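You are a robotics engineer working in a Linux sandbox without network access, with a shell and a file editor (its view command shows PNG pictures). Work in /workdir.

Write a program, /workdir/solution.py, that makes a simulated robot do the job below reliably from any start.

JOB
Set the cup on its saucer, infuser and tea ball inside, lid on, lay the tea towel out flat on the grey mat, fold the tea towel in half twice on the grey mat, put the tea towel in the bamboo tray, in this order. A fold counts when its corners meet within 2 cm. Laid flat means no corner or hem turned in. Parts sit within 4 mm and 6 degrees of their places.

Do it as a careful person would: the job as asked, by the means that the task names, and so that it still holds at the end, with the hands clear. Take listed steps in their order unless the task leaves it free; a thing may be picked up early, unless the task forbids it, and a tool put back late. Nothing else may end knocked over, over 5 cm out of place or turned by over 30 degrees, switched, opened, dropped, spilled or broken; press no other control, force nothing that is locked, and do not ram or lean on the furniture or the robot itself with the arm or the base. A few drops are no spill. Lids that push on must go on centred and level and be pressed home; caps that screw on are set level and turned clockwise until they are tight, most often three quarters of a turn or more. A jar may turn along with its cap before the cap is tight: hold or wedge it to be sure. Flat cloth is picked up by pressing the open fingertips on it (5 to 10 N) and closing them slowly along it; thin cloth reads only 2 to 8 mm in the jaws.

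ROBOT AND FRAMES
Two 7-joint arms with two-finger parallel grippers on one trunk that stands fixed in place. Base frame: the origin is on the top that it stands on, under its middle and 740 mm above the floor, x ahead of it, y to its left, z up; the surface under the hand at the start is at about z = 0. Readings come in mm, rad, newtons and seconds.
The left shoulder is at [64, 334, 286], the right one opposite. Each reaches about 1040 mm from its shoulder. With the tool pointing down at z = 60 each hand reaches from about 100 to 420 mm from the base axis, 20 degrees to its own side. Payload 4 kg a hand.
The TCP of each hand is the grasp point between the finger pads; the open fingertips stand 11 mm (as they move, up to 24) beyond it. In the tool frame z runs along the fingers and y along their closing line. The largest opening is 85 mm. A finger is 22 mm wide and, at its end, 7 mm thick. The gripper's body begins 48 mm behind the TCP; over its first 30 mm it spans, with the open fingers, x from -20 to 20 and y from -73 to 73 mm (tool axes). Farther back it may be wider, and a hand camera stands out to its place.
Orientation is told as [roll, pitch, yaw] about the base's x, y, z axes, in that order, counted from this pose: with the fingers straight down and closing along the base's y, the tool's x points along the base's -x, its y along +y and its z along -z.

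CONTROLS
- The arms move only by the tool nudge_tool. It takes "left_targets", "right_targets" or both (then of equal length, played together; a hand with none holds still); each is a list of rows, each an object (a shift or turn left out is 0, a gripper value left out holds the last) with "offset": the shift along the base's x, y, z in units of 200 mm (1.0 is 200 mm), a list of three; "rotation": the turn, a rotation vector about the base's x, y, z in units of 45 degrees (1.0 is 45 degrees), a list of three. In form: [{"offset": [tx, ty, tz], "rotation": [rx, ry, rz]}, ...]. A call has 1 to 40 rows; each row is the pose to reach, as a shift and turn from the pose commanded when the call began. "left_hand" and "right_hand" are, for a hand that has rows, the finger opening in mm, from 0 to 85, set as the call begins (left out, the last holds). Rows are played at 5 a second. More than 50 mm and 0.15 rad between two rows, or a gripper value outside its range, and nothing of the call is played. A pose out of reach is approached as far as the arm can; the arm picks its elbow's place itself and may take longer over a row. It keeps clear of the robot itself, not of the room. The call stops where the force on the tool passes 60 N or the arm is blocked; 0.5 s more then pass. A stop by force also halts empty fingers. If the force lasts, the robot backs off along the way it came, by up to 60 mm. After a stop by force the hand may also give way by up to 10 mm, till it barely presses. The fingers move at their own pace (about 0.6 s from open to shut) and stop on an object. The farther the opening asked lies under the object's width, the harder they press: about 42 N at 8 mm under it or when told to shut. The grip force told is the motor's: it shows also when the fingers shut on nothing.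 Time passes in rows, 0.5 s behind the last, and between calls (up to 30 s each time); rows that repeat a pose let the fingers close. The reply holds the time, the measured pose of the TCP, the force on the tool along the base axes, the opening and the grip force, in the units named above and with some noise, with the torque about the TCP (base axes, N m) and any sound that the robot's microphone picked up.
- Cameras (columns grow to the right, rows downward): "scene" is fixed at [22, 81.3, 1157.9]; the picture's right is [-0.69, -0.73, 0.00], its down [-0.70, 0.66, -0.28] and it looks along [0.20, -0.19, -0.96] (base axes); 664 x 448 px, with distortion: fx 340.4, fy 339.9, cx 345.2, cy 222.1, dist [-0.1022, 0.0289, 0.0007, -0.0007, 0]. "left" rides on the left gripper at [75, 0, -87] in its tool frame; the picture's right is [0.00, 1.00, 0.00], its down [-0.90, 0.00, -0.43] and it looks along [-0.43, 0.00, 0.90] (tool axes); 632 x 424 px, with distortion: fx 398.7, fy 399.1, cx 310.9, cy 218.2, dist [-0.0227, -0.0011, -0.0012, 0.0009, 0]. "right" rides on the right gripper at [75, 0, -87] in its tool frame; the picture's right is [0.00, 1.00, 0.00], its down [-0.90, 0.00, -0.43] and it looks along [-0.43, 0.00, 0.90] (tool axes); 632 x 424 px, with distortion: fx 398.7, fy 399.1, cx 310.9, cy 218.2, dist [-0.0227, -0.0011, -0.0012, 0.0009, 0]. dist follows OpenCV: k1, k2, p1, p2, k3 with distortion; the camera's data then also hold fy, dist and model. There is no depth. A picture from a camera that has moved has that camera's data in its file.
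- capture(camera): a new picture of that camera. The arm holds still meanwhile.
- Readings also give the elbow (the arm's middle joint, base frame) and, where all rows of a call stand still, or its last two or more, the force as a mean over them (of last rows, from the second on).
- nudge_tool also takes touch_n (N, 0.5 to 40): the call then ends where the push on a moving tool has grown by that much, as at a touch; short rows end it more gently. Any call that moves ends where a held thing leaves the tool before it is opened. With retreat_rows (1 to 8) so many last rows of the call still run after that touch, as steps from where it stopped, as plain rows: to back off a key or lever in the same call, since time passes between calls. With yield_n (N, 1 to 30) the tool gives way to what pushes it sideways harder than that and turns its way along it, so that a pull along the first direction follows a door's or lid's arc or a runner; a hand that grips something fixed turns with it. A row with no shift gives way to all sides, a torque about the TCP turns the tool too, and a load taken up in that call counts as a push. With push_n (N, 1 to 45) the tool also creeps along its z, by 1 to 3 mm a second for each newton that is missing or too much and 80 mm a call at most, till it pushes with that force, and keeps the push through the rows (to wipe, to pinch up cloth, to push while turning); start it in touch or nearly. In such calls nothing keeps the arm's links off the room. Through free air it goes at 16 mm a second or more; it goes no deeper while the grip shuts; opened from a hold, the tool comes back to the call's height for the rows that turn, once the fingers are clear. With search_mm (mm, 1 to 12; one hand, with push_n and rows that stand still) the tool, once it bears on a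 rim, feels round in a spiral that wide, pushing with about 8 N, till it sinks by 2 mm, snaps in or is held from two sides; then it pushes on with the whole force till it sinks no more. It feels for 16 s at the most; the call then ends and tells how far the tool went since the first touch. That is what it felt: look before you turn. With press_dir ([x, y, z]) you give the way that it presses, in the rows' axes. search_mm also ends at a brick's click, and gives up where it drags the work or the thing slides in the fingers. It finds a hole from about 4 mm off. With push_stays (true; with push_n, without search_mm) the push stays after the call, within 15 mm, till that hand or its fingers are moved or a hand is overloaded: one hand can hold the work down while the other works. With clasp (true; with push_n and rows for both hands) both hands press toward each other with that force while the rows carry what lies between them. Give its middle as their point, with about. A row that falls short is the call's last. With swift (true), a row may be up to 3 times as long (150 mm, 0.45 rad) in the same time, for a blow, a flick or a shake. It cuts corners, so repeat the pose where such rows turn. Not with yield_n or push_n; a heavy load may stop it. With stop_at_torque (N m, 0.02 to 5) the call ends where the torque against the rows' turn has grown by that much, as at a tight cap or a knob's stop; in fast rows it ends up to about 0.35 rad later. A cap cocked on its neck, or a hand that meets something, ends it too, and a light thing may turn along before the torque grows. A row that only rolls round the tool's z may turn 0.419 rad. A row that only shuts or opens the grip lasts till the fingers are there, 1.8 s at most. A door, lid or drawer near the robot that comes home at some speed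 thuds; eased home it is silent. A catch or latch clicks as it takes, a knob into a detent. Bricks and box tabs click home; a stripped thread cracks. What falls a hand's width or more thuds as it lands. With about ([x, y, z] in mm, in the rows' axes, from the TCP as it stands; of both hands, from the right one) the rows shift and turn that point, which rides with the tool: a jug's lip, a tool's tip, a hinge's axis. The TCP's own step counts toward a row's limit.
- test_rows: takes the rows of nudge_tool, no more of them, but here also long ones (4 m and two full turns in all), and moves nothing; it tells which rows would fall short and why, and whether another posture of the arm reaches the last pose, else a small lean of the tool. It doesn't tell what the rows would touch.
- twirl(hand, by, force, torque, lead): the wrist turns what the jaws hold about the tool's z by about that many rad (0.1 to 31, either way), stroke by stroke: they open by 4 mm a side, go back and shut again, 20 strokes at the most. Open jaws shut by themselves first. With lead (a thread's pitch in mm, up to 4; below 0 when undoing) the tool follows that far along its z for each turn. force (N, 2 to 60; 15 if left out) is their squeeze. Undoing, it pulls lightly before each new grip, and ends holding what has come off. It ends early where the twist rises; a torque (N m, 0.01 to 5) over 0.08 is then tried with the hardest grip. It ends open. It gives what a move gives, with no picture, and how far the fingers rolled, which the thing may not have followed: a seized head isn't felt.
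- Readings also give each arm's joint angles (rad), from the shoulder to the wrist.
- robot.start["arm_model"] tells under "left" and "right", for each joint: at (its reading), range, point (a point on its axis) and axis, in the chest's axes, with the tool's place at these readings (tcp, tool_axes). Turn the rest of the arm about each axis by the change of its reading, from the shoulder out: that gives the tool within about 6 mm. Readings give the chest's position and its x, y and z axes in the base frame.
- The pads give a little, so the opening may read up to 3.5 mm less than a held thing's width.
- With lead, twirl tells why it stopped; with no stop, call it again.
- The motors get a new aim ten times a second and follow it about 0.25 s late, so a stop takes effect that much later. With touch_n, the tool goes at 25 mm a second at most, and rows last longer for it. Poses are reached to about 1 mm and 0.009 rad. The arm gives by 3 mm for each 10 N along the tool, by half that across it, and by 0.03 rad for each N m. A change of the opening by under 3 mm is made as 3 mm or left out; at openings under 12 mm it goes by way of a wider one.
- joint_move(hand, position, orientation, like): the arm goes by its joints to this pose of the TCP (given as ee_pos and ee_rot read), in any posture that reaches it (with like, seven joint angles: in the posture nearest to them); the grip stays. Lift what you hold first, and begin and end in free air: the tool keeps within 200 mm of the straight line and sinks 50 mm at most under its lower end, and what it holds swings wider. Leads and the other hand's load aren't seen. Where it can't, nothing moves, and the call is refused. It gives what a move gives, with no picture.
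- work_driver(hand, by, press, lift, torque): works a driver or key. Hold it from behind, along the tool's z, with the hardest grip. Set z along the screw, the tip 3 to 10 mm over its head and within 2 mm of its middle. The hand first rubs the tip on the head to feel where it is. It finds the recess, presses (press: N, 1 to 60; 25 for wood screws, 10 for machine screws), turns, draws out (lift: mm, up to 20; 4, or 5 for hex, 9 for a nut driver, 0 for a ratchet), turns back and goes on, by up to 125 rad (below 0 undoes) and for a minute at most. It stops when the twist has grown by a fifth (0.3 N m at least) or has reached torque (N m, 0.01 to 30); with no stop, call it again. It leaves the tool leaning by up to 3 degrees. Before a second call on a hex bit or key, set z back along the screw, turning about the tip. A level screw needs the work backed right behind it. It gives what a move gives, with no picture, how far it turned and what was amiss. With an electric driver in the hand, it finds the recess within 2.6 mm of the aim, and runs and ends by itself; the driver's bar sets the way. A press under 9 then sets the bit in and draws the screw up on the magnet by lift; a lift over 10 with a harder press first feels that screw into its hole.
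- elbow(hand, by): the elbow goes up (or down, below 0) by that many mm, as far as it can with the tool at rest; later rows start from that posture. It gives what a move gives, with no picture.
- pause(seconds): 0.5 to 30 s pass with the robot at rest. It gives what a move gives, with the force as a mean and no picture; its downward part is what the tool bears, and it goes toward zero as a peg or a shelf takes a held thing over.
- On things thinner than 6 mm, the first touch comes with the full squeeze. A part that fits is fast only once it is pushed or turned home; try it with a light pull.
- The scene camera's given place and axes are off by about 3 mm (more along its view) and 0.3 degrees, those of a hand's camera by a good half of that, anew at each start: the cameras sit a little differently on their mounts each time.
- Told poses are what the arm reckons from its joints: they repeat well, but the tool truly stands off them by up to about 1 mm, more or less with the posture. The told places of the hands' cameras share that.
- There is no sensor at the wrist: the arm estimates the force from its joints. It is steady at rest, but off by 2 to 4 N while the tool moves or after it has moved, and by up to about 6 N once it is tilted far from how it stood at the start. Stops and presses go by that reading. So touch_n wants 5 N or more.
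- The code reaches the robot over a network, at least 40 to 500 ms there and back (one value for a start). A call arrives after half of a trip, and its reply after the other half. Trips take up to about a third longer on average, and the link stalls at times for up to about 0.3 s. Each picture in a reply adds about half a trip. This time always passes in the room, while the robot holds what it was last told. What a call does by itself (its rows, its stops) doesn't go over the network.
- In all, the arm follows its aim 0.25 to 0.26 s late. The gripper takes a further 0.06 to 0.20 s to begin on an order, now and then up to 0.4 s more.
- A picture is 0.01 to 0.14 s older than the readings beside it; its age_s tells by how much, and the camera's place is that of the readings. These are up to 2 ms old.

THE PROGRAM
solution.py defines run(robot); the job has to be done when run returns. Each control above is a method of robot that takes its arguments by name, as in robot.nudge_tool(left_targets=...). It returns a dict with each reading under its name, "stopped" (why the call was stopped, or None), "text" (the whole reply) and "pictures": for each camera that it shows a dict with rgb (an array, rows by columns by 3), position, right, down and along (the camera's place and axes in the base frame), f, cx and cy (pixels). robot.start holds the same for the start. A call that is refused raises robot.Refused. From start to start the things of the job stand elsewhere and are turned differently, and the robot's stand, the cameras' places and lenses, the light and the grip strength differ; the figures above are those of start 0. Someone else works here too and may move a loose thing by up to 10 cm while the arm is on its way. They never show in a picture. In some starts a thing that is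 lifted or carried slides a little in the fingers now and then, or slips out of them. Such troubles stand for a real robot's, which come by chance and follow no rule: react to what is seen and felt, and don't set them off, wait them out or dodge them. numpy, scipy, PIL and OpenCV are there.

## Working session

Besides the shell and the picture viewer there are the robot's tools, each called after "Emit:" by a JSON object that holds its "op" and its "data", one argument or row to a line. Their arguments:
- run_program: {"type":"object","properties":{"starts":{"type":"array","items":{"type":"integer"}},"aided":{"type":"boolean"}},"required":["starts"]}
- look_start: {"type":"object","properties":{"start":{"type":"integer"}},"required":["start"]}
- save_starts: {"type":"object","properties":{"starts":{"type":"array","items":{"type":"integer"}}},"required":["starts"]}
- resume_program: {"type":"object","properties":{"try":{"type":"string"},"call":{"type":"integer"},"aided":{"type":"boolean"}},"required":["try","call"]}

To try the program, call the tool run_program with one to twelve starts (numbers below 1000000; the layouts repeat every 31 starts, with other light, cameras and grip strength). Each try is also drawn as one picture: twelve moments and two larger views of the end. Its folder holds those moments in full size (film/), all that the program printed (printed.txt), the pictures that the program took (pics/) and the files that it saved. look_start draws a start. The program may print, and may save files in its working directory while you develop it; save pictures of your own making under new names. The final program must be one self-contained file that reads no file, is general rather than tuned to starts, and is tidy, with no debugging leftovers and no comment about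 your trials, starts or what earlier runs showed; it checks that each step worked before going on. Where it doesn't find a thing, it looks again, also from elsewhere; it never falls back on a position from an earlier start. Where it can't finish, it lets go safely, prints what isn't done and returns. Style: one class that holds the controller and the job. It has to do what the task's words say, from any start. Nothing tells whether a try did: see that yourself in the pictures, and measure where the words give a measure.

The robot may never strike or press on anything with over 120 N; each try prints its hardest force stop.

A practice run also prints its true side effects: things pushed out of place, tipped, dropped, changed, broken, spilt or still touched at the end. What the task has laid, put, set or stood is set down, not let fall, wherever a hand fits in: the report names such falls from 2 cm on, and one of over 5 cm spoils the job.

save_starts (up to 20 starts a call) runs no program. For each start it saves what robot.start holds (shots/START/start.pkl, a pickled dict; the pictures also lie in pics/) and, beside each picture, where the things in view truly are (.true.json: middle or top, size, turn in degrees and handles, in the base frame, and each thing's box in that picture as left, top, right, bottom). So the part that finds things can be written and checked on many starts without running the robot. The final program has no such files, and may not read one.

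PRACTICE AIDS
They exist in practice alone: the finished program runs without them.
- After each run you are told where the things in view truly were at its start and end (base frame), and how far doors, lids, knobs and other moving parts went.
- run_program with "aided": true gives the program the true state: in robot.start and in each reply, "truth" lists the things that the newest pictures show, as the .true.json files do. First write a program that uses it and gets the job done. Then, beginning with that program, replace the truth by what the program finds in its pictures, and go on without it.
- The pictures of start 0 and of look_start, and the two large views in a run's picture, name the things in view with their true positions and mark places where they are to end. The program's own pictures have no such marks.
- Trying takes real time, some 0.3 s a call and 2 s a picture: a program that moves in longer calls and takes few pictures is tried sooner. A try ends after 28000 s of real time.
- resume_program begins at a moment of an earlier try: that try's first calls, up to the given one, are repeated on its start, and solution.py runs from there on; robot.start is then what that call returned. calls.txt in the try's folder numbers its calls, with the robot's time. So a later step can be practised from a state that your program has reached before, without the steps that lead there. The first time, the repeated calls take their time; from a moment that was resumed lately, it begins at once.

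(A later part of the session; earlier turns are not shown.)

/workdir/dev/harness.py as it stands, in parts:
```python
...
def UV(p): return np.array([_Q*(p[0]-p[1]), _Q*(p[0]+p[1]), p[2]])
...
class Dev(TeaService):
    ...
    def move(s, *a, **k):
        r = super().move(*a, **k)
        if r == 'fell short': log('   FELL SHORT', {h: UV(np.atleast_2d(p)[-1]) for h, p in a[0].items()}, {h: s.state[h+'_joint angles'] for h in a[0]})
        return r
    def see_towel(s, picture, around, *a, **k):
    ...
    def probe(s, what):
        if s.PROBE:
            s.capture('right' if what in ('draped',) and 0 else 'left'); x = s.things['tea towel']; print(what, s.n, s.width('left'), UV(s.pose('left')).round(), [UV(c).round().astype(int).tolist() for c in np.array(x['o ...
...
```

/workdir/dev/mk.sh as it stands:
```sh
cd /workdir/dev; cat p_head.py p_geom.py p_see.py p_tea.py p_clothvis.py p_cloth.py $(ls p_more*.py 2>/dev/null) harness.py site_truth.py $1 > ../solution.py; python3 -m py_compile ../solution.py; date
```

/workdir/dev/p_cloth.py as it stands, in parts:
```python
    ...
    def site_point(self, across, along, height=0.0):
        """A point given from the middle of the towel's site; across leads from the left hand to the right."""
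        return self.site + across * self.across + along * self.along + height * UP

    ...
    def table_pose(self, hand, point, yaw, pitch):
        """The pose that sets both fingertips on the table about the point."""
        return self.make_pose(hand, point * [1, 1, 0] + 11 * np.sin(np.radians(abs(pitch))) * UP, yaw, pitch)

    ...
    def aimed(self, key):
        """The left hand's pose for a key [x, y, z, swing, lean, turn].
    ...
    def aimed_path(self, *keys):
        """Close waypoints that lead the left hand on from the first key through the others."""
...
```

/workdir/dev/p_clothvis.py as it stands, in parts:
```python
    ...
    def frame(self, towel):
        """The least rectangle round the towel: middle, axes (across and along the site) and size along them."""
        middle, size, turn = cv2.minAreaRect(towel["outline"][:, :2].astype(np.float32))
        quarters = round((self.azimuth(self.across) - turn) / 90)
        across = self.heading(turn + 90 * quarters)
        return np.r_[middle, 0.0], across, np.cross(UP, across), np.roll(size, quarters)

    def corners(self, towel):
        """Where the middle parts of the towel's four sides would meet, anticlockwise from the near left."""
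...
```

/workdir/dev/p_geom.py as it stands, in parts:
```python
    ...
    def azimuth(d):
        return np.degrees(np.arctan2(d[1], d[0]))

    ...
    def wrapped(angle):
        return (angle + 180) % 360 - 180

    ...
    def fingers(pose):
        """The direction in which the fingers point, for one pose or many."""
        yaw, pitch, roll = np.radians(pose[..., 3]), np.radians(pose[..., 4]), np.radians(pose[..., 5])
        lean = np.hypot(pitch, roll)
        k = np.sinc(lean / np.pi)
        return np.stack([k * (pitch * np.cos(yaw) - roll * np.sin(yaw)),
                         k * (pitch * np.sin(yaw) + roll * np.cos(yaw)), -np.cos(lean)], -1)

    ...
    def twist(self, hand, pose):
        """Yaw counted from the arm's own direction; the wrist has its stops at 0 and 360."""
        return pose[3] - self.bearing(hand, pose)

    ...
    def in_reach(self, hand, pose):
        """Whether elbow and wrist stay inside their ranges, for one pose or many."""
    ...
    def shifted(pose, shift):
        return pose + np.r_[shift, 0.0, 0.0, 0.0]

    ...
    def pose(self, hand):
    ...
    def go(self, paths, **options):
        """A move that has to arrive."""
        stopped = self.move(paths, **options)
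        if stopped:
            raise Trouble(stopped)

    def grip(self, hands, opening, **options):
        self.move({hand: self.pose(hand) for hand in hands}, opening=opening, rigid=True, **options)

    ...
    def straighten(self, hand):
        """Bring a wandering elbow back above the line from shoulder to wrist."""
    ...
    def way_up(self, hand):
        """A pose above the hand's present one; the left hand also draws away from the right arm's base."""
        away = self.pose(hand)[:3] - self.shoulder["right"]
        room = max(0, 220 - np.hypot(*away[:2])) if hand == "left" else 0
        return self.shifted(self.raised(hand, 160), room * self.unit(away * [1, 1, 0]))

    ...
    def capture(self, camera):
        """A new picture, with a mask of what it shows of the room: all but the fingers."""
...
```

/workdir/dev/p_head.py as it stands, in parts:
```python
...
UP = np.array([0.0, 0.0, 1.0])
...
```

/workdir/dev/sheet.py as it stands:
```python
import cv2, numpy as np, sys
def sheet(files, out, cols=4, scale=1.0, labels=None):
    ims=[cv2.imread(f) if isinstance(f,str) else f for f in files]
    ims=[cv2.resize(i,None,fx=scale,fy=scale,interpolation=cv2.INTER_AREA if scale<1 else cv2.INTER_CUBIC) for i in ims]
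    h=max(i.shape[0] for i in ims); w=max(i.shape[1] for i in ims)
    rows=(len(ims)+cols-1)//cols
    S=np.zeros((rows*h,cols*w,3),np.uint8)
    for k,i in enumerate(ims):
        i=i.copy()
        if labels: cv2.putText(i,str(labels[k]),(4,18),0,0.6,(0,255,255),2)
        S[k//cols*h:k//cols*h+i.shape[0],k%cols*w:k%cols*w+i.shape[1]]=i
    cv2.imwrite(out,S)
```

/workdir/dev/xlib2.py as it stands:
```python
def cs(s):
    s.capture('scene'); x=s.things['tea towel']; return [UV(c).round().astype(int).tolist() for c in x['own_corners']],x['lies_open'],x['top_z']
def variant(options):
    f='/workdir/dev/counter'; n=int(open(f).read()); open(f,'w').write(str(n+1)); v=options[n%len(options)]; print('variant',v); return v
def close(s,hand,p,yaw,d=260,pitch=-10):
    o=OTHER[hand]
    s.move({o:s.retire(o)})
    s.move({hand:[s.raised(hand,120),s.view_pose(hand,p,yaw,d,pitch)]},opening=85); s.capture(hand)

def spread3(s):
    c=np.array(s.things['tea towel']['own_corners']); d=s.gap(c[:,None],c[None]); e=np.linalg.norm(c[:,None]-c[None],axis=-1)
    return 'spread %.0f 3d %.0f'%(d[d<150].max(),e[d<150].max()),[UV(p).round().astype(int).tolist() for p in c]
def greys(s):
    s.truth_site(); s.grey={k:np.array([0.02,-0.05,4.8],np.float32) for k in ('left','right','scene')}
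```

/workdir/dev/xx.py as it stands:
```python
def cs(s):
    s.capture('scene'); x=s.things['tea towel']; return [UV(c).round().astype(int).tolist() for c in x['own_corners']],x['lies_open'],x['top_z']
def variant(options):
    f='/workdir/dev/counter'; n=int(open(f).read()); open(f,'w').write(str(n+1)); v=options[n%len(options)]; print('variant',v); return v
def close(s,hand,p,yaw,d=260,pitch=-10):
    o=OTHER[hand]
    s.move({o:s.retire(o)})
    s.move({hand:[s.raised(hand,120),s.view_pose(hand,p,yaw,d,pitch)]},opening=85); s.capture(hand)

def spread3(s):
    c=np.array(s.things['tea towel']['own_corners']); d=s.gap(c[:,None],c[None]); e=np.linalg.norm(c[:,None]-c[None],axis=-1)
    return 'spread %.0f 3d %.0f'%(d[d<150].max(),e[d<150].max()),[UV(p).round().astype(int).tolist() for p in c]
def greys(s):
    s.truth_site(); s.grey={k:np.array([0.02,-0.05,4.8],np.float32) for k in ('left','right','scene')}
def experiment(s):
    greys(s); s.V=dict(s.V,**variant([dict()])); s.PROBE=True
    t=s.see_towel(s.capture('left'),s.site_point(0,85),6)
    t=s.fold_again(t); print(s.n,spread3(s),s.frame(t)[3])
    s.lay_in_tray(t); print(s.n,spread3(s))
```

```bash
cd /workdir; cat runs/109_start1/printed.txt; ls runs/109_start1/pics; cat dev/mp.py dev/lastpics.py; python3 dev/brief.py 100
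```

```text
variant {}
slid 7 85.1 [199. 378. -24.] [[186, 354, -45], [478, 351, -38], [483, 349, -36], [187, 341, -40]]
scooped 10 85.1 [199. 343.   9.] [[185, 379, -34], [476, 344, -39], [482, 342, -37], [185, 359, -32]]
level 13 17.9 [200. 379.   1.] [[191, 400, -6], [474, 345, -40], [479, 342, -38], [188, 375, -11]]
shut 15 2.9 [200. 379.   1.] [[190, 402, 1], [472, 344, -40], [478, 339, -38], [189, 373, 0]]
pinched 26 2.9 [191. 246.   9.] [[181, 249, 30], [459, 293, 2], [464, 291, 1], [180, 244, 5]]
over 29 2.9 [449. 278.  15.] [[451, 296, 30], [465, 293, 2], [470, 293, 1], [466, 276, 14]]
slipped 36 15.7 [443. 324.  21.] [[455, 309, 8], [458, 300, 2], [463, 299, 1], [463, 281, 28]]
40 ('spread 29 3d 34', [[455, 310, 8], [458, 300, 2], [463, 299, 1], [465, 282, 26]]) [147.1 187.3]
slid 46 85.1 [251. 377. -24.] [[321, 373, -38], [319, 354, -31], [323, 351, -30], [322, 381, -14]]
scooped 49 85.1 [252. 344.  10.] [[320, 375, -37], [317, 356, -31], [322, 351, -30], [321, 383, -11]]
level 52 18.4 [251. 372.   1.] [[317, 391, -21], [311, 373, -25], [315, 368, -26], [319, 391, -6]]
shut 54 4.8 [251. 372.   1.] [[320, 392, -20], [313, 378, -22], [315, 376, -23], [320, 392, 0]]
hung 58 4.8 [770. 201. 206.] [[738, 260, 182], [752, 262, 182], [746, 261, 180], [745, 268, 201]]
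draped 60 4.8 [626. 203.  22.] [[604, 274, 20], [638, 249, 5], [624, 247, 5], [614, 275, 32]]
slipped 65 15.7 [598. 203.  52.] [[602, 272, 7], [639, 250, 5], [626, 247, 5], [606, 272, 16]]
69 ('spread 44 3d 44', [[602, 273, 7], [639, 249, 5], [626, 247, 5], [605, 272, 15]])
096_left.json
096_left.png
097_left.json
097_left.png
104_left.json
104_left.png
108_left.json
108_left.png
111_left.json
111_left.png
113_left.json
113_left.png
119_right.json
119_right.png
126_left.json
126_left.png
130_left.json
130_left.png
137_left.json
137_left.png
142_left.json
142_left.png
149_left.json
149_left.png
152_left.json
152_left.png
156_left.json
156_left.png
158_left.json
158_left.png
163_left.json
163_left.png
166_left.json
166_left.png
171_left.json
171_left.png
176_right.json
176_right.png
import sys,glob,cv2,numpy as np
# mp.py run,run,.. idx,idx,.. scale   (indices into the run's sorted pics, negative from the end)
rows=[]
for r in sys.argv[1].split(','):
    fs=sorted(glob.glob(f'/workdir/runs/{r}*/pics/*.png')); ims=[]
    for i in map(int,sys.argv[2].split(',')):
        im=cv2.imread(fs[i]); im=cv2.resize(im,(int(632*float(sys.argv[3])),int(424*float(sys.argv[3]))),interpolation=cv2.INTER_AREA)
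        cv2.putText(im,r[:12]+' '+fs[i].split('/')[-1][:-4],(3,14),0,.5,(0,255,255),1); ims.append(im)
    rows.append(np.hstack(ims))
cv2.imwrite('o.png',np.vstack(rows))
import sys,glob
from sheet import sheet
d=glob.glob(f'/workdir/runs/{sys.argv[1]}*')[0]; n=int(sys.argv[2])
fs=[f for f in sorted(glob.glob(d+'/pics/*.png')) if 'scene' not in f and '/000_' not in f][-n:]
sheet(fs,'o.png',int(sys.argv[3]) if len(sys.argv)>3 else 3,float(sys.argv[4]) if len(sys.argv)>4 else 0.8,[f.split('/')[-1][:-4] for f in fs])
125: (22) search #73:20 DRAG #81:34 D424 #93:52 S254 #105:94 search #109:94 far S269 #123:97 OK FOLD1 #136:51 spread=12 FOLD2 #151:27 spread=16 TURN #153:27 #159:27 spread=17 TRAY #173:27 spread=89 !! the fold came out crooked search #177:27 DRAG #185:34 L333 #197:52 S241 #209:78 search #213:78 S271 #227:90 far S287 #241:99 OK FOLD1 #254:51 spread=4 FOLD2 #270:29 spread=56 TURN #272:29 #278:29 spread=57 TRAY #292:24 spread=37 !! the fold came out crooked search #296:24 DONE 597.7 real 2272
127: (22) !! stopped in row 4 (left hand): the held thing left the too search #79:26 DRAG #88:51 D450 #100:53 L331 #112:86 S236 SHORT! #124:77 search #128:77 S291 #142:77 S256 #157:72 DRAG #167:45 D462 #179:52 L336 #191:92 S242 #203:83 search #207:83 far S252 #221:97 OK FOLD1 #234:51 spread=33 FOLD2 #250:26 spread=43 TURN #252:26 #258:27 spread=43 TRAY #272:26 spread=71 !! the fold came out crooked search #276:26 DONE 565.4 real 2095
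129: (22) !! stopped in row 5 (left hand): the held thing left the too search #79:32 DRAG #87:49 S261 #99:99 OK FOLD1 #112:50 spread=5 FOLD2 #128:26 spread=29 TURN #130:26 #136:27 spread=29 TRAY #150:25 spread=86 !! the fold came out crooked search #154:25 DRAG #162:23 S187 #174:28 DRAG #184:28 L357 #196:44 !! no second corner is in reach #201:45 S254 #215:61 S256 #229:68 S269 #244:79 DONE 535.6 real 2085
131: (22) search #68:19 DRAG #76:36 D462 #88:53 L311 #100:72 S268 #112:73 search #116:73 S249 #130:97 search #134:97 OK FOLD1 #147:50 spread=15 FOLD2 !! the towel is not in the fingers search #160:49 S283 #175:50 DRAG #185:28 S264 #197:54 S274 #211:57 DRAG #221:41 D457 #233:47 S236 #245:82 search #249:82 DONE 570.8 real 2047
134: (17) search #68:21 DRAG #76:47 D453 #88:53 S253 #100:94 search #104:94 #106:94 far S271 #120:97 OK FOLD1 #133:50 spread=8 FOLD2 #149:26 spread=15 TURN #151:26 #157:26 spread=15 TRAY #171:26 spread=32 DONE 325.6 real 1348
136: (17) search #68:25 DRAG #76:45 D438 #88:50 L311 #100:73 S254 #112:73 search #116:73 S226 #130:96 far S273 #144:100 OK FOLD1 #157:52 spread=4 FOLD2 #173:26 spread=42 TURN #175:26 #181:26 spread=40 TRAY #195:24 spread=53 DONE 387.8 real 1573
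138: (17) search #68:24 DRAG #76:52 D433 #88:50 L319 #100:92 S258 #112:84 S249 #127:98 search #131:98 #133:98 far S277 #147:91 far S270 #161:100 OK FOLD1 #174:51 spread=14 FOLD2 #190:26 spread=29 TURN #192:26 #198:25 spread=29 TRAY #212:25 spread=73 !! the fold came out crooked search #216:25 DRAG #224:41 D440 #237:51 S273 #249:97 OK FOLD1 #262:51 spread=21 FOLD2 #277:26 spread=26 TURN #279:26 #285:25 spread=24 TRAY #299:26 spread=110 !! the fold came out crooked search #303:26 DONE 678.8 real 2360
142: (17) search #68:28 DRAG #76:46 D425 #89:54 L324 #101:88 S245 #113:82 S268 #127:99 far catchL S272 #143:92 far S275 #157:99 near catchR S274 #174:100 search #178:100 #180:100 far S274 #194:93 DRAG #204:47 D423 #216:50 S267 #228:76 S274 #242:80 S289 #256:83 search #260:83 DRAG #268:48 D398 #280:47 L317 #292:91 S257 #304:85 DONE 605.9 real 2276
145: (22) search #68:24 DRAG !! the towel is not in the fingers #77:24 search #81:24 DRAG #89:40 D448 #101:51 L321 #113:85 S224 #125:82 S204 #139:82 DRAG #148:50 D452 #160:54 S246 #172:88 far S272 #186:99 OK FOLD1 #199:52 spread=8 FOLD2 #214:26 spread=62 TURN #216:26 #222:26 spread=58 TRAY #236:27 spread=115 !! the fold came out crooked search #240:27 DONE 548.0 real 1956
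148: (17) search #68:19 DRAG #76:43 D465 #88:52 !! the towel is not in the fingers #103:32 DRAG #112:52 D431 #124:53 S256 #136:89 search #140:89 S265 #154:98 OK FOLD1 #167:51 spread=14 FOLD2 #182:26 spread=19 TURN #184:26 #190:26 spread=20 TRAY #204:25 spread=29 DONE 472.8 real 1798
151: (22) search #73:23 DRAG #81:35 D372 #93:49 L330 #105:35 !! no second corner is in reach #110:36 DRAG #120:31 SHORT! !! fell short SHORT! SHORT! SHORT! SHORT! #127:32 DRAG #137:43 D434 #149:48 L301 #161:78 S213 #173:80 search #177:80 S200 #191:98 OK FOLD1 #204:50 spread=20 FOLD2 #220:26 spread=25 TURN #222:26 #228:26 spread=22 TRAY #242:26 spread=100 !! the fold came out crooked search #246:26 DONE 581.1 real 2126
153: (22) search #68:26 DRAG #77:42 D448 #89:49 L303 #101:89 S256 #113:82 far catchL S249 #130:98 search #134:98 #136:98 #138:98 far S283 #152:91 far S270 #166:99 near S271 #180:98 far S278 #194:96 OK FOLD1 #207:53 spread=6 FOLD2 #223:26 spread=27 TURN #225:26 #231:26 spread=24 TRAY #245:27 spread=90 !! the fold came out crooked search #249:27 DONE 581.5 real 2005
```

```bash
cd /workdir/dev; python3 -c "
from sheet import sheet
d='/workdir/runs/109_start1/pics/'
n=['104_left','108_left','111_left','113_left','149_left','152_left','156_left','158_left']
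sheet([d+x+'.png' for x in n],'o.png',3,0.8,n)"
```

```text
(no output)
```

View /workdir/dev/o.png

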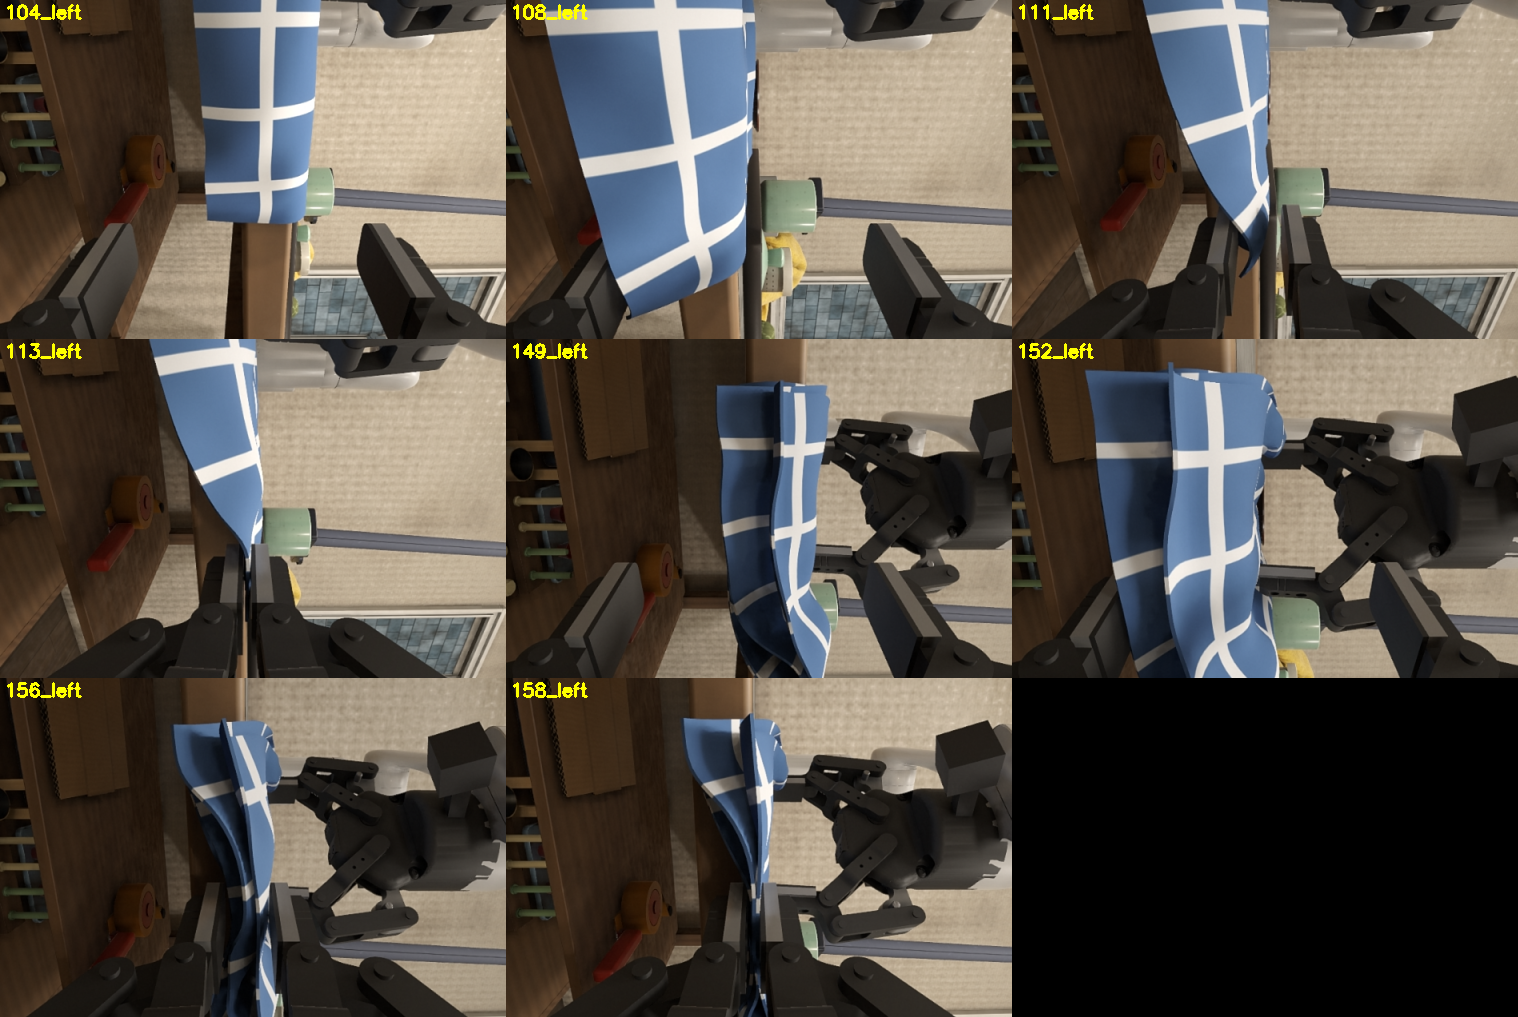

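```bash
cd /workdir/runs; for d in 100_*; do echo $d; grep -E "FLAT\? True|TRUE fold_once|TRUE fold_again" $d/log.txt | cut -c1-200; done; grep "FLAT?" 100_start142/log.txt
```

```text
100_start125
   FLAT? True 0.97 [295. 349. 293. 355.] [-4.  7.] az -44 gaps [3. 3. 1. 2.] 7/15 4/15 0/10 3/2
   TRUE fold_once spread 12 [[-1, -6], [-1, -1], [3, 10]] 0.51 12.0
   TRUE fold_again spread 16 [[8, -5, -6, 3], [-4, 3, 0, 1], [1, 1, 1, 15]] 0.27 18.0
   FLAT? True 0.99 [294. 347. 295. 354.] [14.  6.] az -51 gaps [1. 1. 6. 2.] 0/1 -3/8 2/1 2/1
   TRUE fold_once spread 4 [[2, -1], [-2, 1], [2, 1]] 0.51 11.0
   TRUE fold_again spread 56 [[-4, -27, 11, 19], [9, 19, -14, -13], [1, 1, 3, 3]] 0.29 20.0
100_start127
   FLAT? True 0.97 [291. 356. 289. 357.] [-12.   1.] az -45 gaps [ 6.  5. 11.  7.] 22/17 11/17 13/1 9/16
   TRUE fold_once spread 33 [[18, -18], [-4, -13], [27, 5]] 0.51 28.0
   TRUE fold_again spread 43 [[24, -5, -18, -2], [-10, -5, -6, 20], [1, 14, 10, 19]] 0.26 24.0
100_start129
   FLAT? True 0.99 [283. 353. 296. 352.] [11. 13.] az -46 gaps [2. 2. 4. 2.] 0/1 -2/1 2/1 4/2
   TRUE fold_once spread 5 [[4, 2], [-1, 4], [2, 3]] 0.5 15.0
   TRUE fold_again spread 29 [[16, -4, -7, -4], [-7, -1, 5, 2], [1, 1, 15, 14]] 0.26 19.0
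100_start131
   FLAT? True 0.97 [289. 351. 292. 352.] [-16. -15.] az -42 gaps [5. 9. 6. 2.] 9/8 2/4 4/10 0/1
   TRUE fold_once spread 15 [[-12, -8], [5, -5], [2, 12]] 0.5 15.0
100_start134
   FLAT? True 0.97 [289. 351. 293. 350.] [0. 5.] az -45 gaps [3. 1. 1. 1.] 3/15 6/18 -1/1 -3/1
   TRUE fold_once spread 8 [[-2, -6], [2, 2], [1, 4]] 0.5 10.0
   TRUE fold_again spread 15 [[7, -4, -7, 4], [-1, 3, -2, 0], [3, 2, 2, 10]] 0.26 16.0
100_start136
   FLAT? True 1.0 [291. 353. 295. 352.] [2. 3.] az -48 gaps [4. 1. 2. 4.] 2/1 -4/7 -2/1 3/1
   TRUE fold_once spread 4 [[1, -4], [1, 1], [1, 1]] 0.52 14.0
   TRUE fold_again spread 42 [[24, 2, -18, -8], [-5, 16, -5, -5], [3, 1, 4, 5]] 0.26 20.0
100_start138
   FLAT? True 1.0 [294. 360. 300. 355.] [1. 7.] az -46 gaps [3. 7. 2. 3.] 11/20 13/14 3/1 2/8
   TRUE fold_once spread 14 [[6, 4], [1, 2], [13, 2]] 0.51 14.0
   TRUE fold_again spread 29 [[11, 15, -14, -12], [2, 0, 3, -5], [7, 15, 13, 23]] 0.26 25.0
   FLAT? True 0.97 [290. 355. 296. 353.] [6. 8.] az -46 gaps [4. 2. 6. 7.] 11/19 5/15 7/1 9/11
   TRUE fold_once spread 21 [[16, 4], [-1, -1], [13, 0]] 0.51 14.0
   TRUE fold_again spread 26 [[7, 10, -11, -6], [-5, 6, 0, -1], [1, 17, 19, 23]] 0.26 26.0
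100_start142
100_start145
   FLAT? True 0.99 [289. 357. 296. 351.] [-8.  4.] az -44 gaps [1. 7. 1. 7.] 0/9 13/19 -2/4 3/1
   TRUE fold_once spread 8 [[6, 1], [1, 1], [4, 8]] 0.52 13.0
   TRUE fold_again spread 62 [[43, -15, -18, -10], [0, -1, 4, -2], [8, 4, 2, 21]] 0.26 24.0
100_start148
   FLAT? True 0.98 [296. 345. 298. 361.] [1. 2.] az -47 gaps [10.  1.  1.  3.] 16/18 6/15 3/10 6/8
   TRUE fold_once spread 14 [[4, -4], [-1, 1], [10, 13]] 0.51 14.0
   TRUE fold_again spread 19 [[9, -2, -6, -1], [-2, -2, 4, 0], [1, 5, 7, 18]] 0.26 18.0
100_start151
   FLAT? True 0.98 [290. 357. 295. 352.] [-17.   5.] az -50 gaps [ 2. 11.  2.  6.] 9/24 16/15 2/10 8/18
   TRUE fold_once spread 20 [[11, -3], [0, 6], [16, 17]] 0.5 22.0
   TRUE fold_again spread 25 [[9, -5, -7, 3], [-5, 2, 6, -4], [1, 7, 8, 25]] 0.26 25.0
100_start153
   FLAT? True 0.96 [293. 345. 294. 346.] [-2.  7.] az -44 gaps [5. 6. 3. 1.] 9/15 7/15 2/1 0/1
   TRUE fold_once spread 6 [[6, -1], [1, -1], [0, 2]] 0.53 10.0
   TRUE fold_again spread 27 [[11, 1, -11, -1], [-7, 8, -2, 0], [12, 18, 14, 35]] 0.26 35.0
   FLAT? False 0.99 [296. 348. 294. 355.] [18. -4.] az -49 gaps [ 2. 18.  1. 19.] 0/13 22/22 1/1 31/19
   FLAT? False 0.92 [292. 323. 297. 322.] [-6. 11.] az -43 gaps [ 2.  2. 10.  1.] 13/22 8/3 6/1 0/1
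   FLAT? False 0.99 [295. 355. 294. 353.] [ 8. -1.] az -47 gaps [ 3. 17.  1. 11.] 2/16 14/14 1/1 17/21
   FLAT? False 1.0 [293. 355. 295. 354.] [ 4. 20.] az -46 gaps [ 1.  7.  1. 10.] 2/13 12/17 0/1 15/22
   FLAT? False 0.93 [294. 321. 297. 322.] [-6.  9.] az -45 gaps [2. 1. 8. 3.] 13/24 17/11 7/1 1/1
```

```bash
cd /workdir/dev; cat curl.py; python3 curl.py 100
```

```text
import sys,glob,re,ast,numpy as np
for d in sorted(glob.glob(f'/workdir/runs/{sys.argv[1]}*')):
    L=open(d+'/log.txt').read().split('\n'); cap=None
    for l in L:
        m=re.match(r'#(\d+) cap \w+ (\[\[.*\]\])',l)
        if m: cap=np.array(ast.literal_eval(m[2]))
        if 'FLAT? True' in l:
            c=cap; mid=c.mean(0); k=[int(np.argmax((c-mid)[:,:2]@s)) for s in ([-1,1],[-1,-1],[1,-1],[1,1])]
            out=f"{d.split('start')[-1]:4} flat z(FL,NL,NR,FR) {c[k,2]} short {l.split(']')[-1].split()} "
        if 'TRUE fold_once' in l: out+=f" | sheet z {cap[k,2]} du {cap[k[0],0]-cap[k[1],0]},{cap[k[3],0]-cap[k[2],0]}"
        if 'TRUE fold_again' in l: print(out,'| stack',l.split('spread')[1])
125  flat z(FL,NL,NR,FR) [ 2 15 15 10] short ['7/15', '4/15', '0/10', '3/2']  | sheet z [ 4  1  1 11] du -1,-6 | stack  16 [[8, -5, -6, 3], [-4, 3, 0, 1], [1, 1, 1, 15]] 0.27 18.0
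125  flat z(FL,NL,NR,FR) [1 1 8 1] short ['0/1', '-3/8', '2/1', '2/1']  | sheet z [3 1 1 2] du 3,-1 | stack  56 [[-4, -27, 11, 19], [9, 19, -14, -13], [1, 1, 3, 3]] 0.29 20.0
127  flat z(FL,NL,NR,FR) [16 17 17  1] short ['22/17', '11/17', '13/1', '9/16']  | sheet z [28  1  1  6] du 18,-17 | stack  43 [[24, -5, -18, -2], [-10, -5, -6, 20], [1, 14, 10, 19]] 0.26 24.0
129  flat z(FL,NL,NR,FR) [2 1 1 1] short ['0/1', '-2/1', '2/1', '4/2']  | sheet z [ 7  5 11 14] du 3,2 | stack  29 [[16, -4, -7, -4], [-7, -1, 5, 2], [1, 1, 15, 14]] 0.26 19.0
134  flat z(FL,NL,NR,FR) [ 1 15 18  1] short ['3/15', '6/18', '-1/1', '-3/1']  | sheet z [2 1 1 5] du -2,-7 | stack  15 [[7, -4, -7, 4], [-1, 3, -2, 0], [3, 2, 2, 10]] 0.26 16.0
136  flat z(FL,NL,NR,FR) [1 1 7 1] short ['2/1', '-4/7', '-2/1', '3/1']  | sheet z [2 1 2 3] du 1,-4 | stack  42 [[24, 2, -18, -8], [-5, 16, -5, -5], [3, 1, 4, 5]] 0.26 20.0
138  flat z(FL,NL,NR,FR) [ 8 20 14  1] short ['11/20', '13/14', '3/1', '2/8']  | sheet z [14  1  4  6] du 7,4 | stack  29 [[11, 15, -14, -12], [2, 0, 3, -5], [7, 15, 13, 23]] 0.26 25.0
138  flat z(FL,NL,NR,FR) [11 19 15  1] short ['11/19', '5/15', '7/1', '9/11']  | sheet z [14  1  1  1] du 16,4 | stack  26 [[7, 10, -11, -6], [-5, 6, 0, -1], [1, 17, 19, 23]] 0.26 26.0
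145  flat z(FL,NL,NR,FR) [ 1  9 19  4] short ['0/9', '13/19', '-2/4', '3/1']  | sheet z [5 1 1 9] du 6,1 | stack  62 [[43, -15, -18, -10], [0, -1, 4, -2], [8, 4, 2, 21]] 0.26 24.0
148  flat z(FL,NL,NR,FR) [ 8 18 15 10] short ['16/18', '6/15', '3/10', '6/8']  | sheet z [11  1  1 14] du 3,-4 | stack  19 [[9, -2, -6, -1], [-2, -2, 4, 0], [1, 5, 7, 18]] 0.26 18.0
151  flat z(FL,NL,NR,FR) [18 24 15 10] short ['9/24', '16/15', '2/10', '8/18']  | sheet z [22  6  1 18] du 12,-3 | stack  25 [[9, -5, -7, 3], [-5, 2, 6, -4], [1, 7, 8, 25]] 0.26 25.0
153  flat z(FL,NL,NR,FR) [ 1 15 15  1] short ['9/15', '7/15', '2/1', '0/1']  | sheet z [1 1 1 3] du 6,0 | stack  27 [[11, 1, -11, -1], [-7, 8, -2, 0], [12, 18, 14, 35]] 0.26 35.0
```

```bash
cd /workdir/dev; mkdir -p old/109; cp p_*.py harness.py old/109/; cat > xt.py <<'E'
def experiment(s):
    greys(s); V=variant([dict(back=50,shut=52,push=10,lean=55,deep=22)]); s.PROBE=True
    t=s.see_towel(s.capture('left'),s.site_point(0,85),6)
    c=s.corners(t); _,ac,al,size=s.frame(t); print(cs(s),[UV(p).round() for p in c])
    corner=c[3]
    p=corner+(8+42.5+4)*ac-V['back']*al
    r=s.table_pose('right',p,s.azimuth(al),25)
    if not 25<s.twist('right',r)<335: r=s.table_pose('right',p,s.azimuth(al)+180,-25)
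    print('right',UV(r),r[3:],s.twist('right',r),s.in_reach('right',r))
    sw=s.wrapped(s.azimuth(ac)-s.azimuth(s.across)); L=np.radians(V['lean']); O=36
    def key(inset,deep,z,o=O):
        tip=corner+inset*ac-deep*al+z*UP
        return np.r_[tip+o/2*(np.sin(L)*UP-np.cos(L)*al),sw,V['lean'],-90]
    up=np.r_[key(54,-50,120)[:4],0,-90]
    s.go({'left':[s.way_up('left'),s.aimed(up)]},opening=O); s.straighten('left'); s.holding.add('left')
    s.go({'left':s.aimed_path(up,key(54,-40,40),key(54,-25,12))},rigid=True)
    s.go({'right':[s.shifted(r,120*UP),s.shifted(r,10*UP)]},opening=85)
    s.move({'right':s.shifted(r,-30*UP)},step=5,rigid=True,touch_n=5)
    s.probe('pressed')
    for o in (76,68,60,V['shut']): s.grip(['right'],o,push_n=V['push'])
    s.probe('arch')
    s.go({'left':[s.aimed(key(54,-10,7)),s.aimed(key(54,V['deep'],7))]},step=8,rigid=True)
    s.probe('in')
    s.go({'right':[s.shifted(s.pose('right'),-40*s.fingers(r)),s.shifted(s.pose('right'),120*UP-70*al+60*ac)]},step=20)
    s.probe('off')
    s.go({'left':s.aimed(key(22,V['deep']+3,10))},step=8,rigid=True)
    s.probe('slid')
    s.grip(['left'],0,hold=1)
    s.probe('shut')
    k=key(22,V['deep']+3,10); s.go({'left':s.aimed(s.shifted(k,40*UP+15*ac))},rigid=True)
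    s.probe('lifted')
E
cat xlib2.py xt.py > xx.py; bash mk.sh xx.py; echo 0 > counter
```

```text
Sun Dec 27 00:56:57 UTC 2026
```

Emit:
{"op": "resume_program", "data": {
  "try": "061_start1",
  "call": 71,
  "aided": true
}}

```text
start 1: the program ran to its end; ended at 199 s after 15 calls; force stops 0; side effects: blue towel is still touched; picture: runs/110_start1/film.png
truly, at the start (base frame, mm): wooden saucer middle [117.0, -133.0, 8.0], turned -60.0 degrees; tall tea cup middle [160.0, 39.0, 39.0], turned 42.0 degrees; tea infuser middle [99.0, 108.0, 29.0], turned 42.0 degrees; tea ball middle [170.0, 171.0, 16.0], turned 42.0 degrees; tea cup lid middle [231.0, 103.0, 19.0], turned 42.0 degrees; tea towel middle [531.0, -667.0, 18.0], its own corners [[549.0, -780.0, 1.0], [497.0, -696.0, 3.0], [507.0, -511.0, 1.0], [498.0, -713.0, 6.0]], 20% lying open; grey mat top [300.0, -223.0, 0.0], turned 135.0 degrees; towel basket top [629.0, -344.0, 4.0], turned 134.0 degrees; bamboo tray middle [629.0, -344.0, 14.0], turned 134.0 degrees
truly, at the end (base frame, mm): wooden saucer middle [117.0, -133.0, 8.0], turned -60.0 degrees; tall tea cup middle [160.0, 39.0, 39.0], turned 42.0 degrees; tea infuser middle [99.0, 108.0, 29.0], turned 42.0 degrees; tea ball middle [170.0, 171.0, 16.0], turned 42.0 degrees; tea cup lid middle [231.0, 103.0, 19.0], turned 42.0 degrees; tea towel middle [416.0, -128.0, 4.0], its own corners [[386.0, 20.0, 1.0], [578.0, -164.0, 1.0], [580.0, -169.0, 1.0], [390.0, 15.0, 1.0]], 48% lying open; grey mat top [300.0, -223.0, 0.0], turned 135.0 degrees; towel basket top [629.0, -344.0, 4.0], turned 134.0 degrees; black tray middle [164.0, 103.0, 7.0], turned 132.0 degrees; bamboo tray middle [629.0, -344.0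, 14.0], turned 134.0 degrees
variant {'back': 50, 'shut': 52, 'push': 10, 'lean': 55, 'deep': 22}
([[249, 287, 2], [543, 286, 2], [547, 283, 1], [250, 286, 1]], 0.51, 10.0) [array([249., 112.,   0.]), array([543., 112.,   0.]), array([546., 288.,   0.]), array([247., 289.,   0.])]
right [301.6 239.    4.6] [225.1 -25.    0. ] 183.5873415856636 True
pressed 7 36.0 [301. 303.  27.] [[247, 286, 1], [543, 286, 2], [547, 283, 1], [250, 286, 1]]
arch 12 36.0 [301. 303.  27.] [[256, 288, 2], [530, 289, 2], [534, 288, 1], [257, 287, 1]]
in 14 36.0 [301. 257.  22.] [[260, 289, 3], [528, 293, 1], [532, 290, 1], [267, 286, 2]]
EXC ^^^^^^^^^^^^^^^^^^^^^^^^^^^^^^^^^^^^^^^^^^^^^^^^^^^^^^^^^^^^^^^^^^^^^^^^^^^^^^^^^^^^^^^^^^^^^^^^^^^^^^^^^^^^^^
  File "solution.py", line 247, in go
    raise Trouble(stopped)
<run_path>.Trouble: stopped in row 4 (right hand): the held thing left the tool; the commanded pose is now the measured one
```

```bash
cd /workdir/dev; cat ../runs/110*/log.txt | cut -c1-220; python3 lastpics.py 110 3 3 0.9
```

```text
site [396.4 128.4   0. ]
#1 cap left [[249, 287, 2], [543, 286, 2], [547, 283, 1], [250, 286, 1]] 0.51 10.0
   seen 1 whole True area 0.485 [([544, 111], 0.51), ([548, 286], 0.8), ([248, 288], 0.76), ([249, 110], 0.43)]
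#2 cap scene [[249, 287, 2], [543, 286, 2], [547, 283, 1], [250, 286, 1]] 0.51 10.0
#3 t=179.4  L[301.4 328.5 134.5] tw174 [-0.  0.] w36.0 F[ 0 -1  2]
#4 t=182.1  L[300.8 303.4  26.8] tw177 [ 0. 55.] w36.0 F[ 0 -1  1]
#5 t=186.4  R[302.  239.3  14.2] tw184 [-25.   0.] w85.1 F[ 0  0 -1] E[252.  58. 624.]
#6 t=188.4  R[302.2 239.8  -5.8] tw184 [-25.   0.] w85.1 F[0 0 1] E[241.  81. 605.] stopped in row 6 (right hand): the force on the tool changed by as much as was asked; the 
#7 cap left [[247, 286, 1], [543, 286, 2], [547, 283, 1], [250, 286, 1]] 0.51 8.0
#8 t=190.4  R[302.9 240.6  -4. ] tw184 [-25.   1.] w78.4 F[ 1 -3 10] E[240.  80. 606.]
#9 t=191.6  R[303.3 241.5  -1.8] tw184 [-25.   1.] w71.2 F[ 1 -2 15] E[241.  77. 608.]
#10 t=193.1  R[302.5 241.9   0.4] tw184 [-25.   1.] w62.4 F[ 3 -1 12] E[240.  76. 610.]
#11 t=194.5  R[303.2 241.5   2.2] tw184 [-26.   1.] w54.1 F[ 3 -1 14] E[239.  74. 611.]
#12 cap left [[256, 288, 2], [530, 289, 2], [534, 288, 1], [257, 287, 1]] 0.48 27.0
#13 t=197.3  L[301.1 256.5  21.7] tw182 [ 0. 55.] w36.0 F[ 0 -1 -1]
#14 cap left [[260, 289, 3], [528, 293, 1], [532, 290, 1], [267, 286, 2]] 0.46 32.0
#15 t=199.2  R[303.4 220.8  32.3] tw184 [-25.   0.] w52.5 F[1 2 0] E[256.  33. 642.] stopped in row 4 (right hand): the held thing left the tool; the commanded pose is now the
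Traceback (most recent call last):
  File "solution.py", line 1473, in run
    try: experiment(s)
         ~~~~~~~~~~^^^
  File "solution.py", line 1514, in experiment
    s.go({'right':[s.shifted(s.pose('right'),-40*s.fingers(r)),s.shifted(s.pose('right'),120*UP-70*al+60*ac)]},step=20)
    ~~~~^^^^^^^^^^^^^^^^^^^^^^^^^^^^^^^^^^^^^^^^^^^^^^^^^^^^^^^^^^^^^^^^^^^^^^^^^^^^^^^^^^^^^^^^^^^^^^^^^^^^^^^^^^^^^^^
  File "solution.py", line 247, in go
    raise Trouble(stopped)
<run_path>.Trouble: stopped in row 4 (right hand): the held thing left the tool; the commanded pose is now the measured one

real 47
```

View /workdir/dev/o.png

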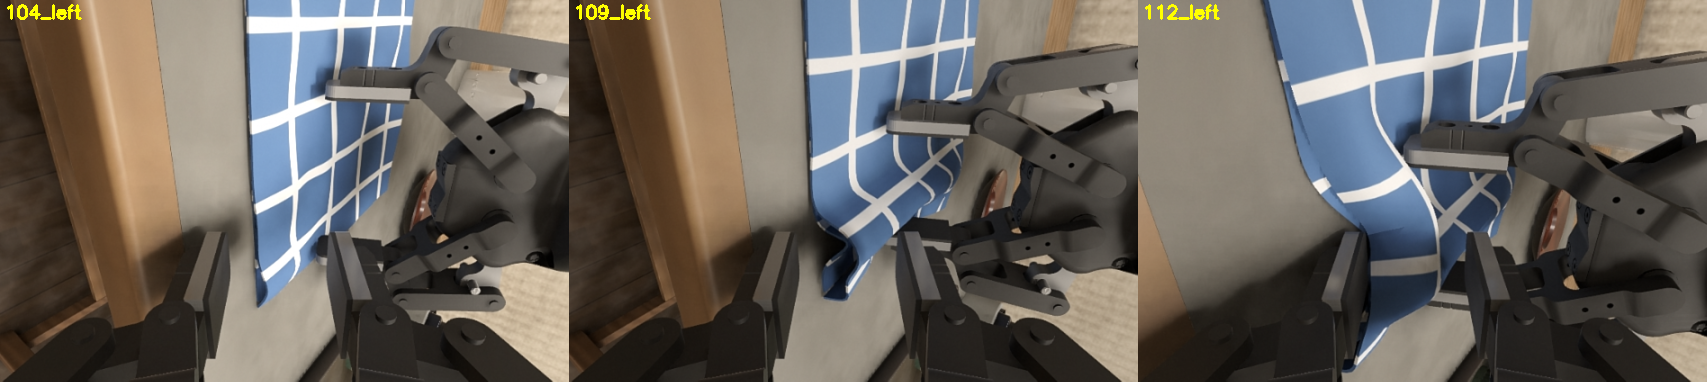

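```bash
cd /workdir/dev; python3 -c "
import cv2,numpy as np
d='/workdir/runs/110_start1/pics/'
ims=[cv2.resize(np.rot90(cv2.imread(d+n+'_left.png')[60:424,170:500],1).copy(),None,fx=2,fy=2,interpolation=cv2.INTER_CUBIC) for n in ('109','112')]
cv2.imwrite('o.png',np.hstack(ims))"
```

```text
(no output)
```

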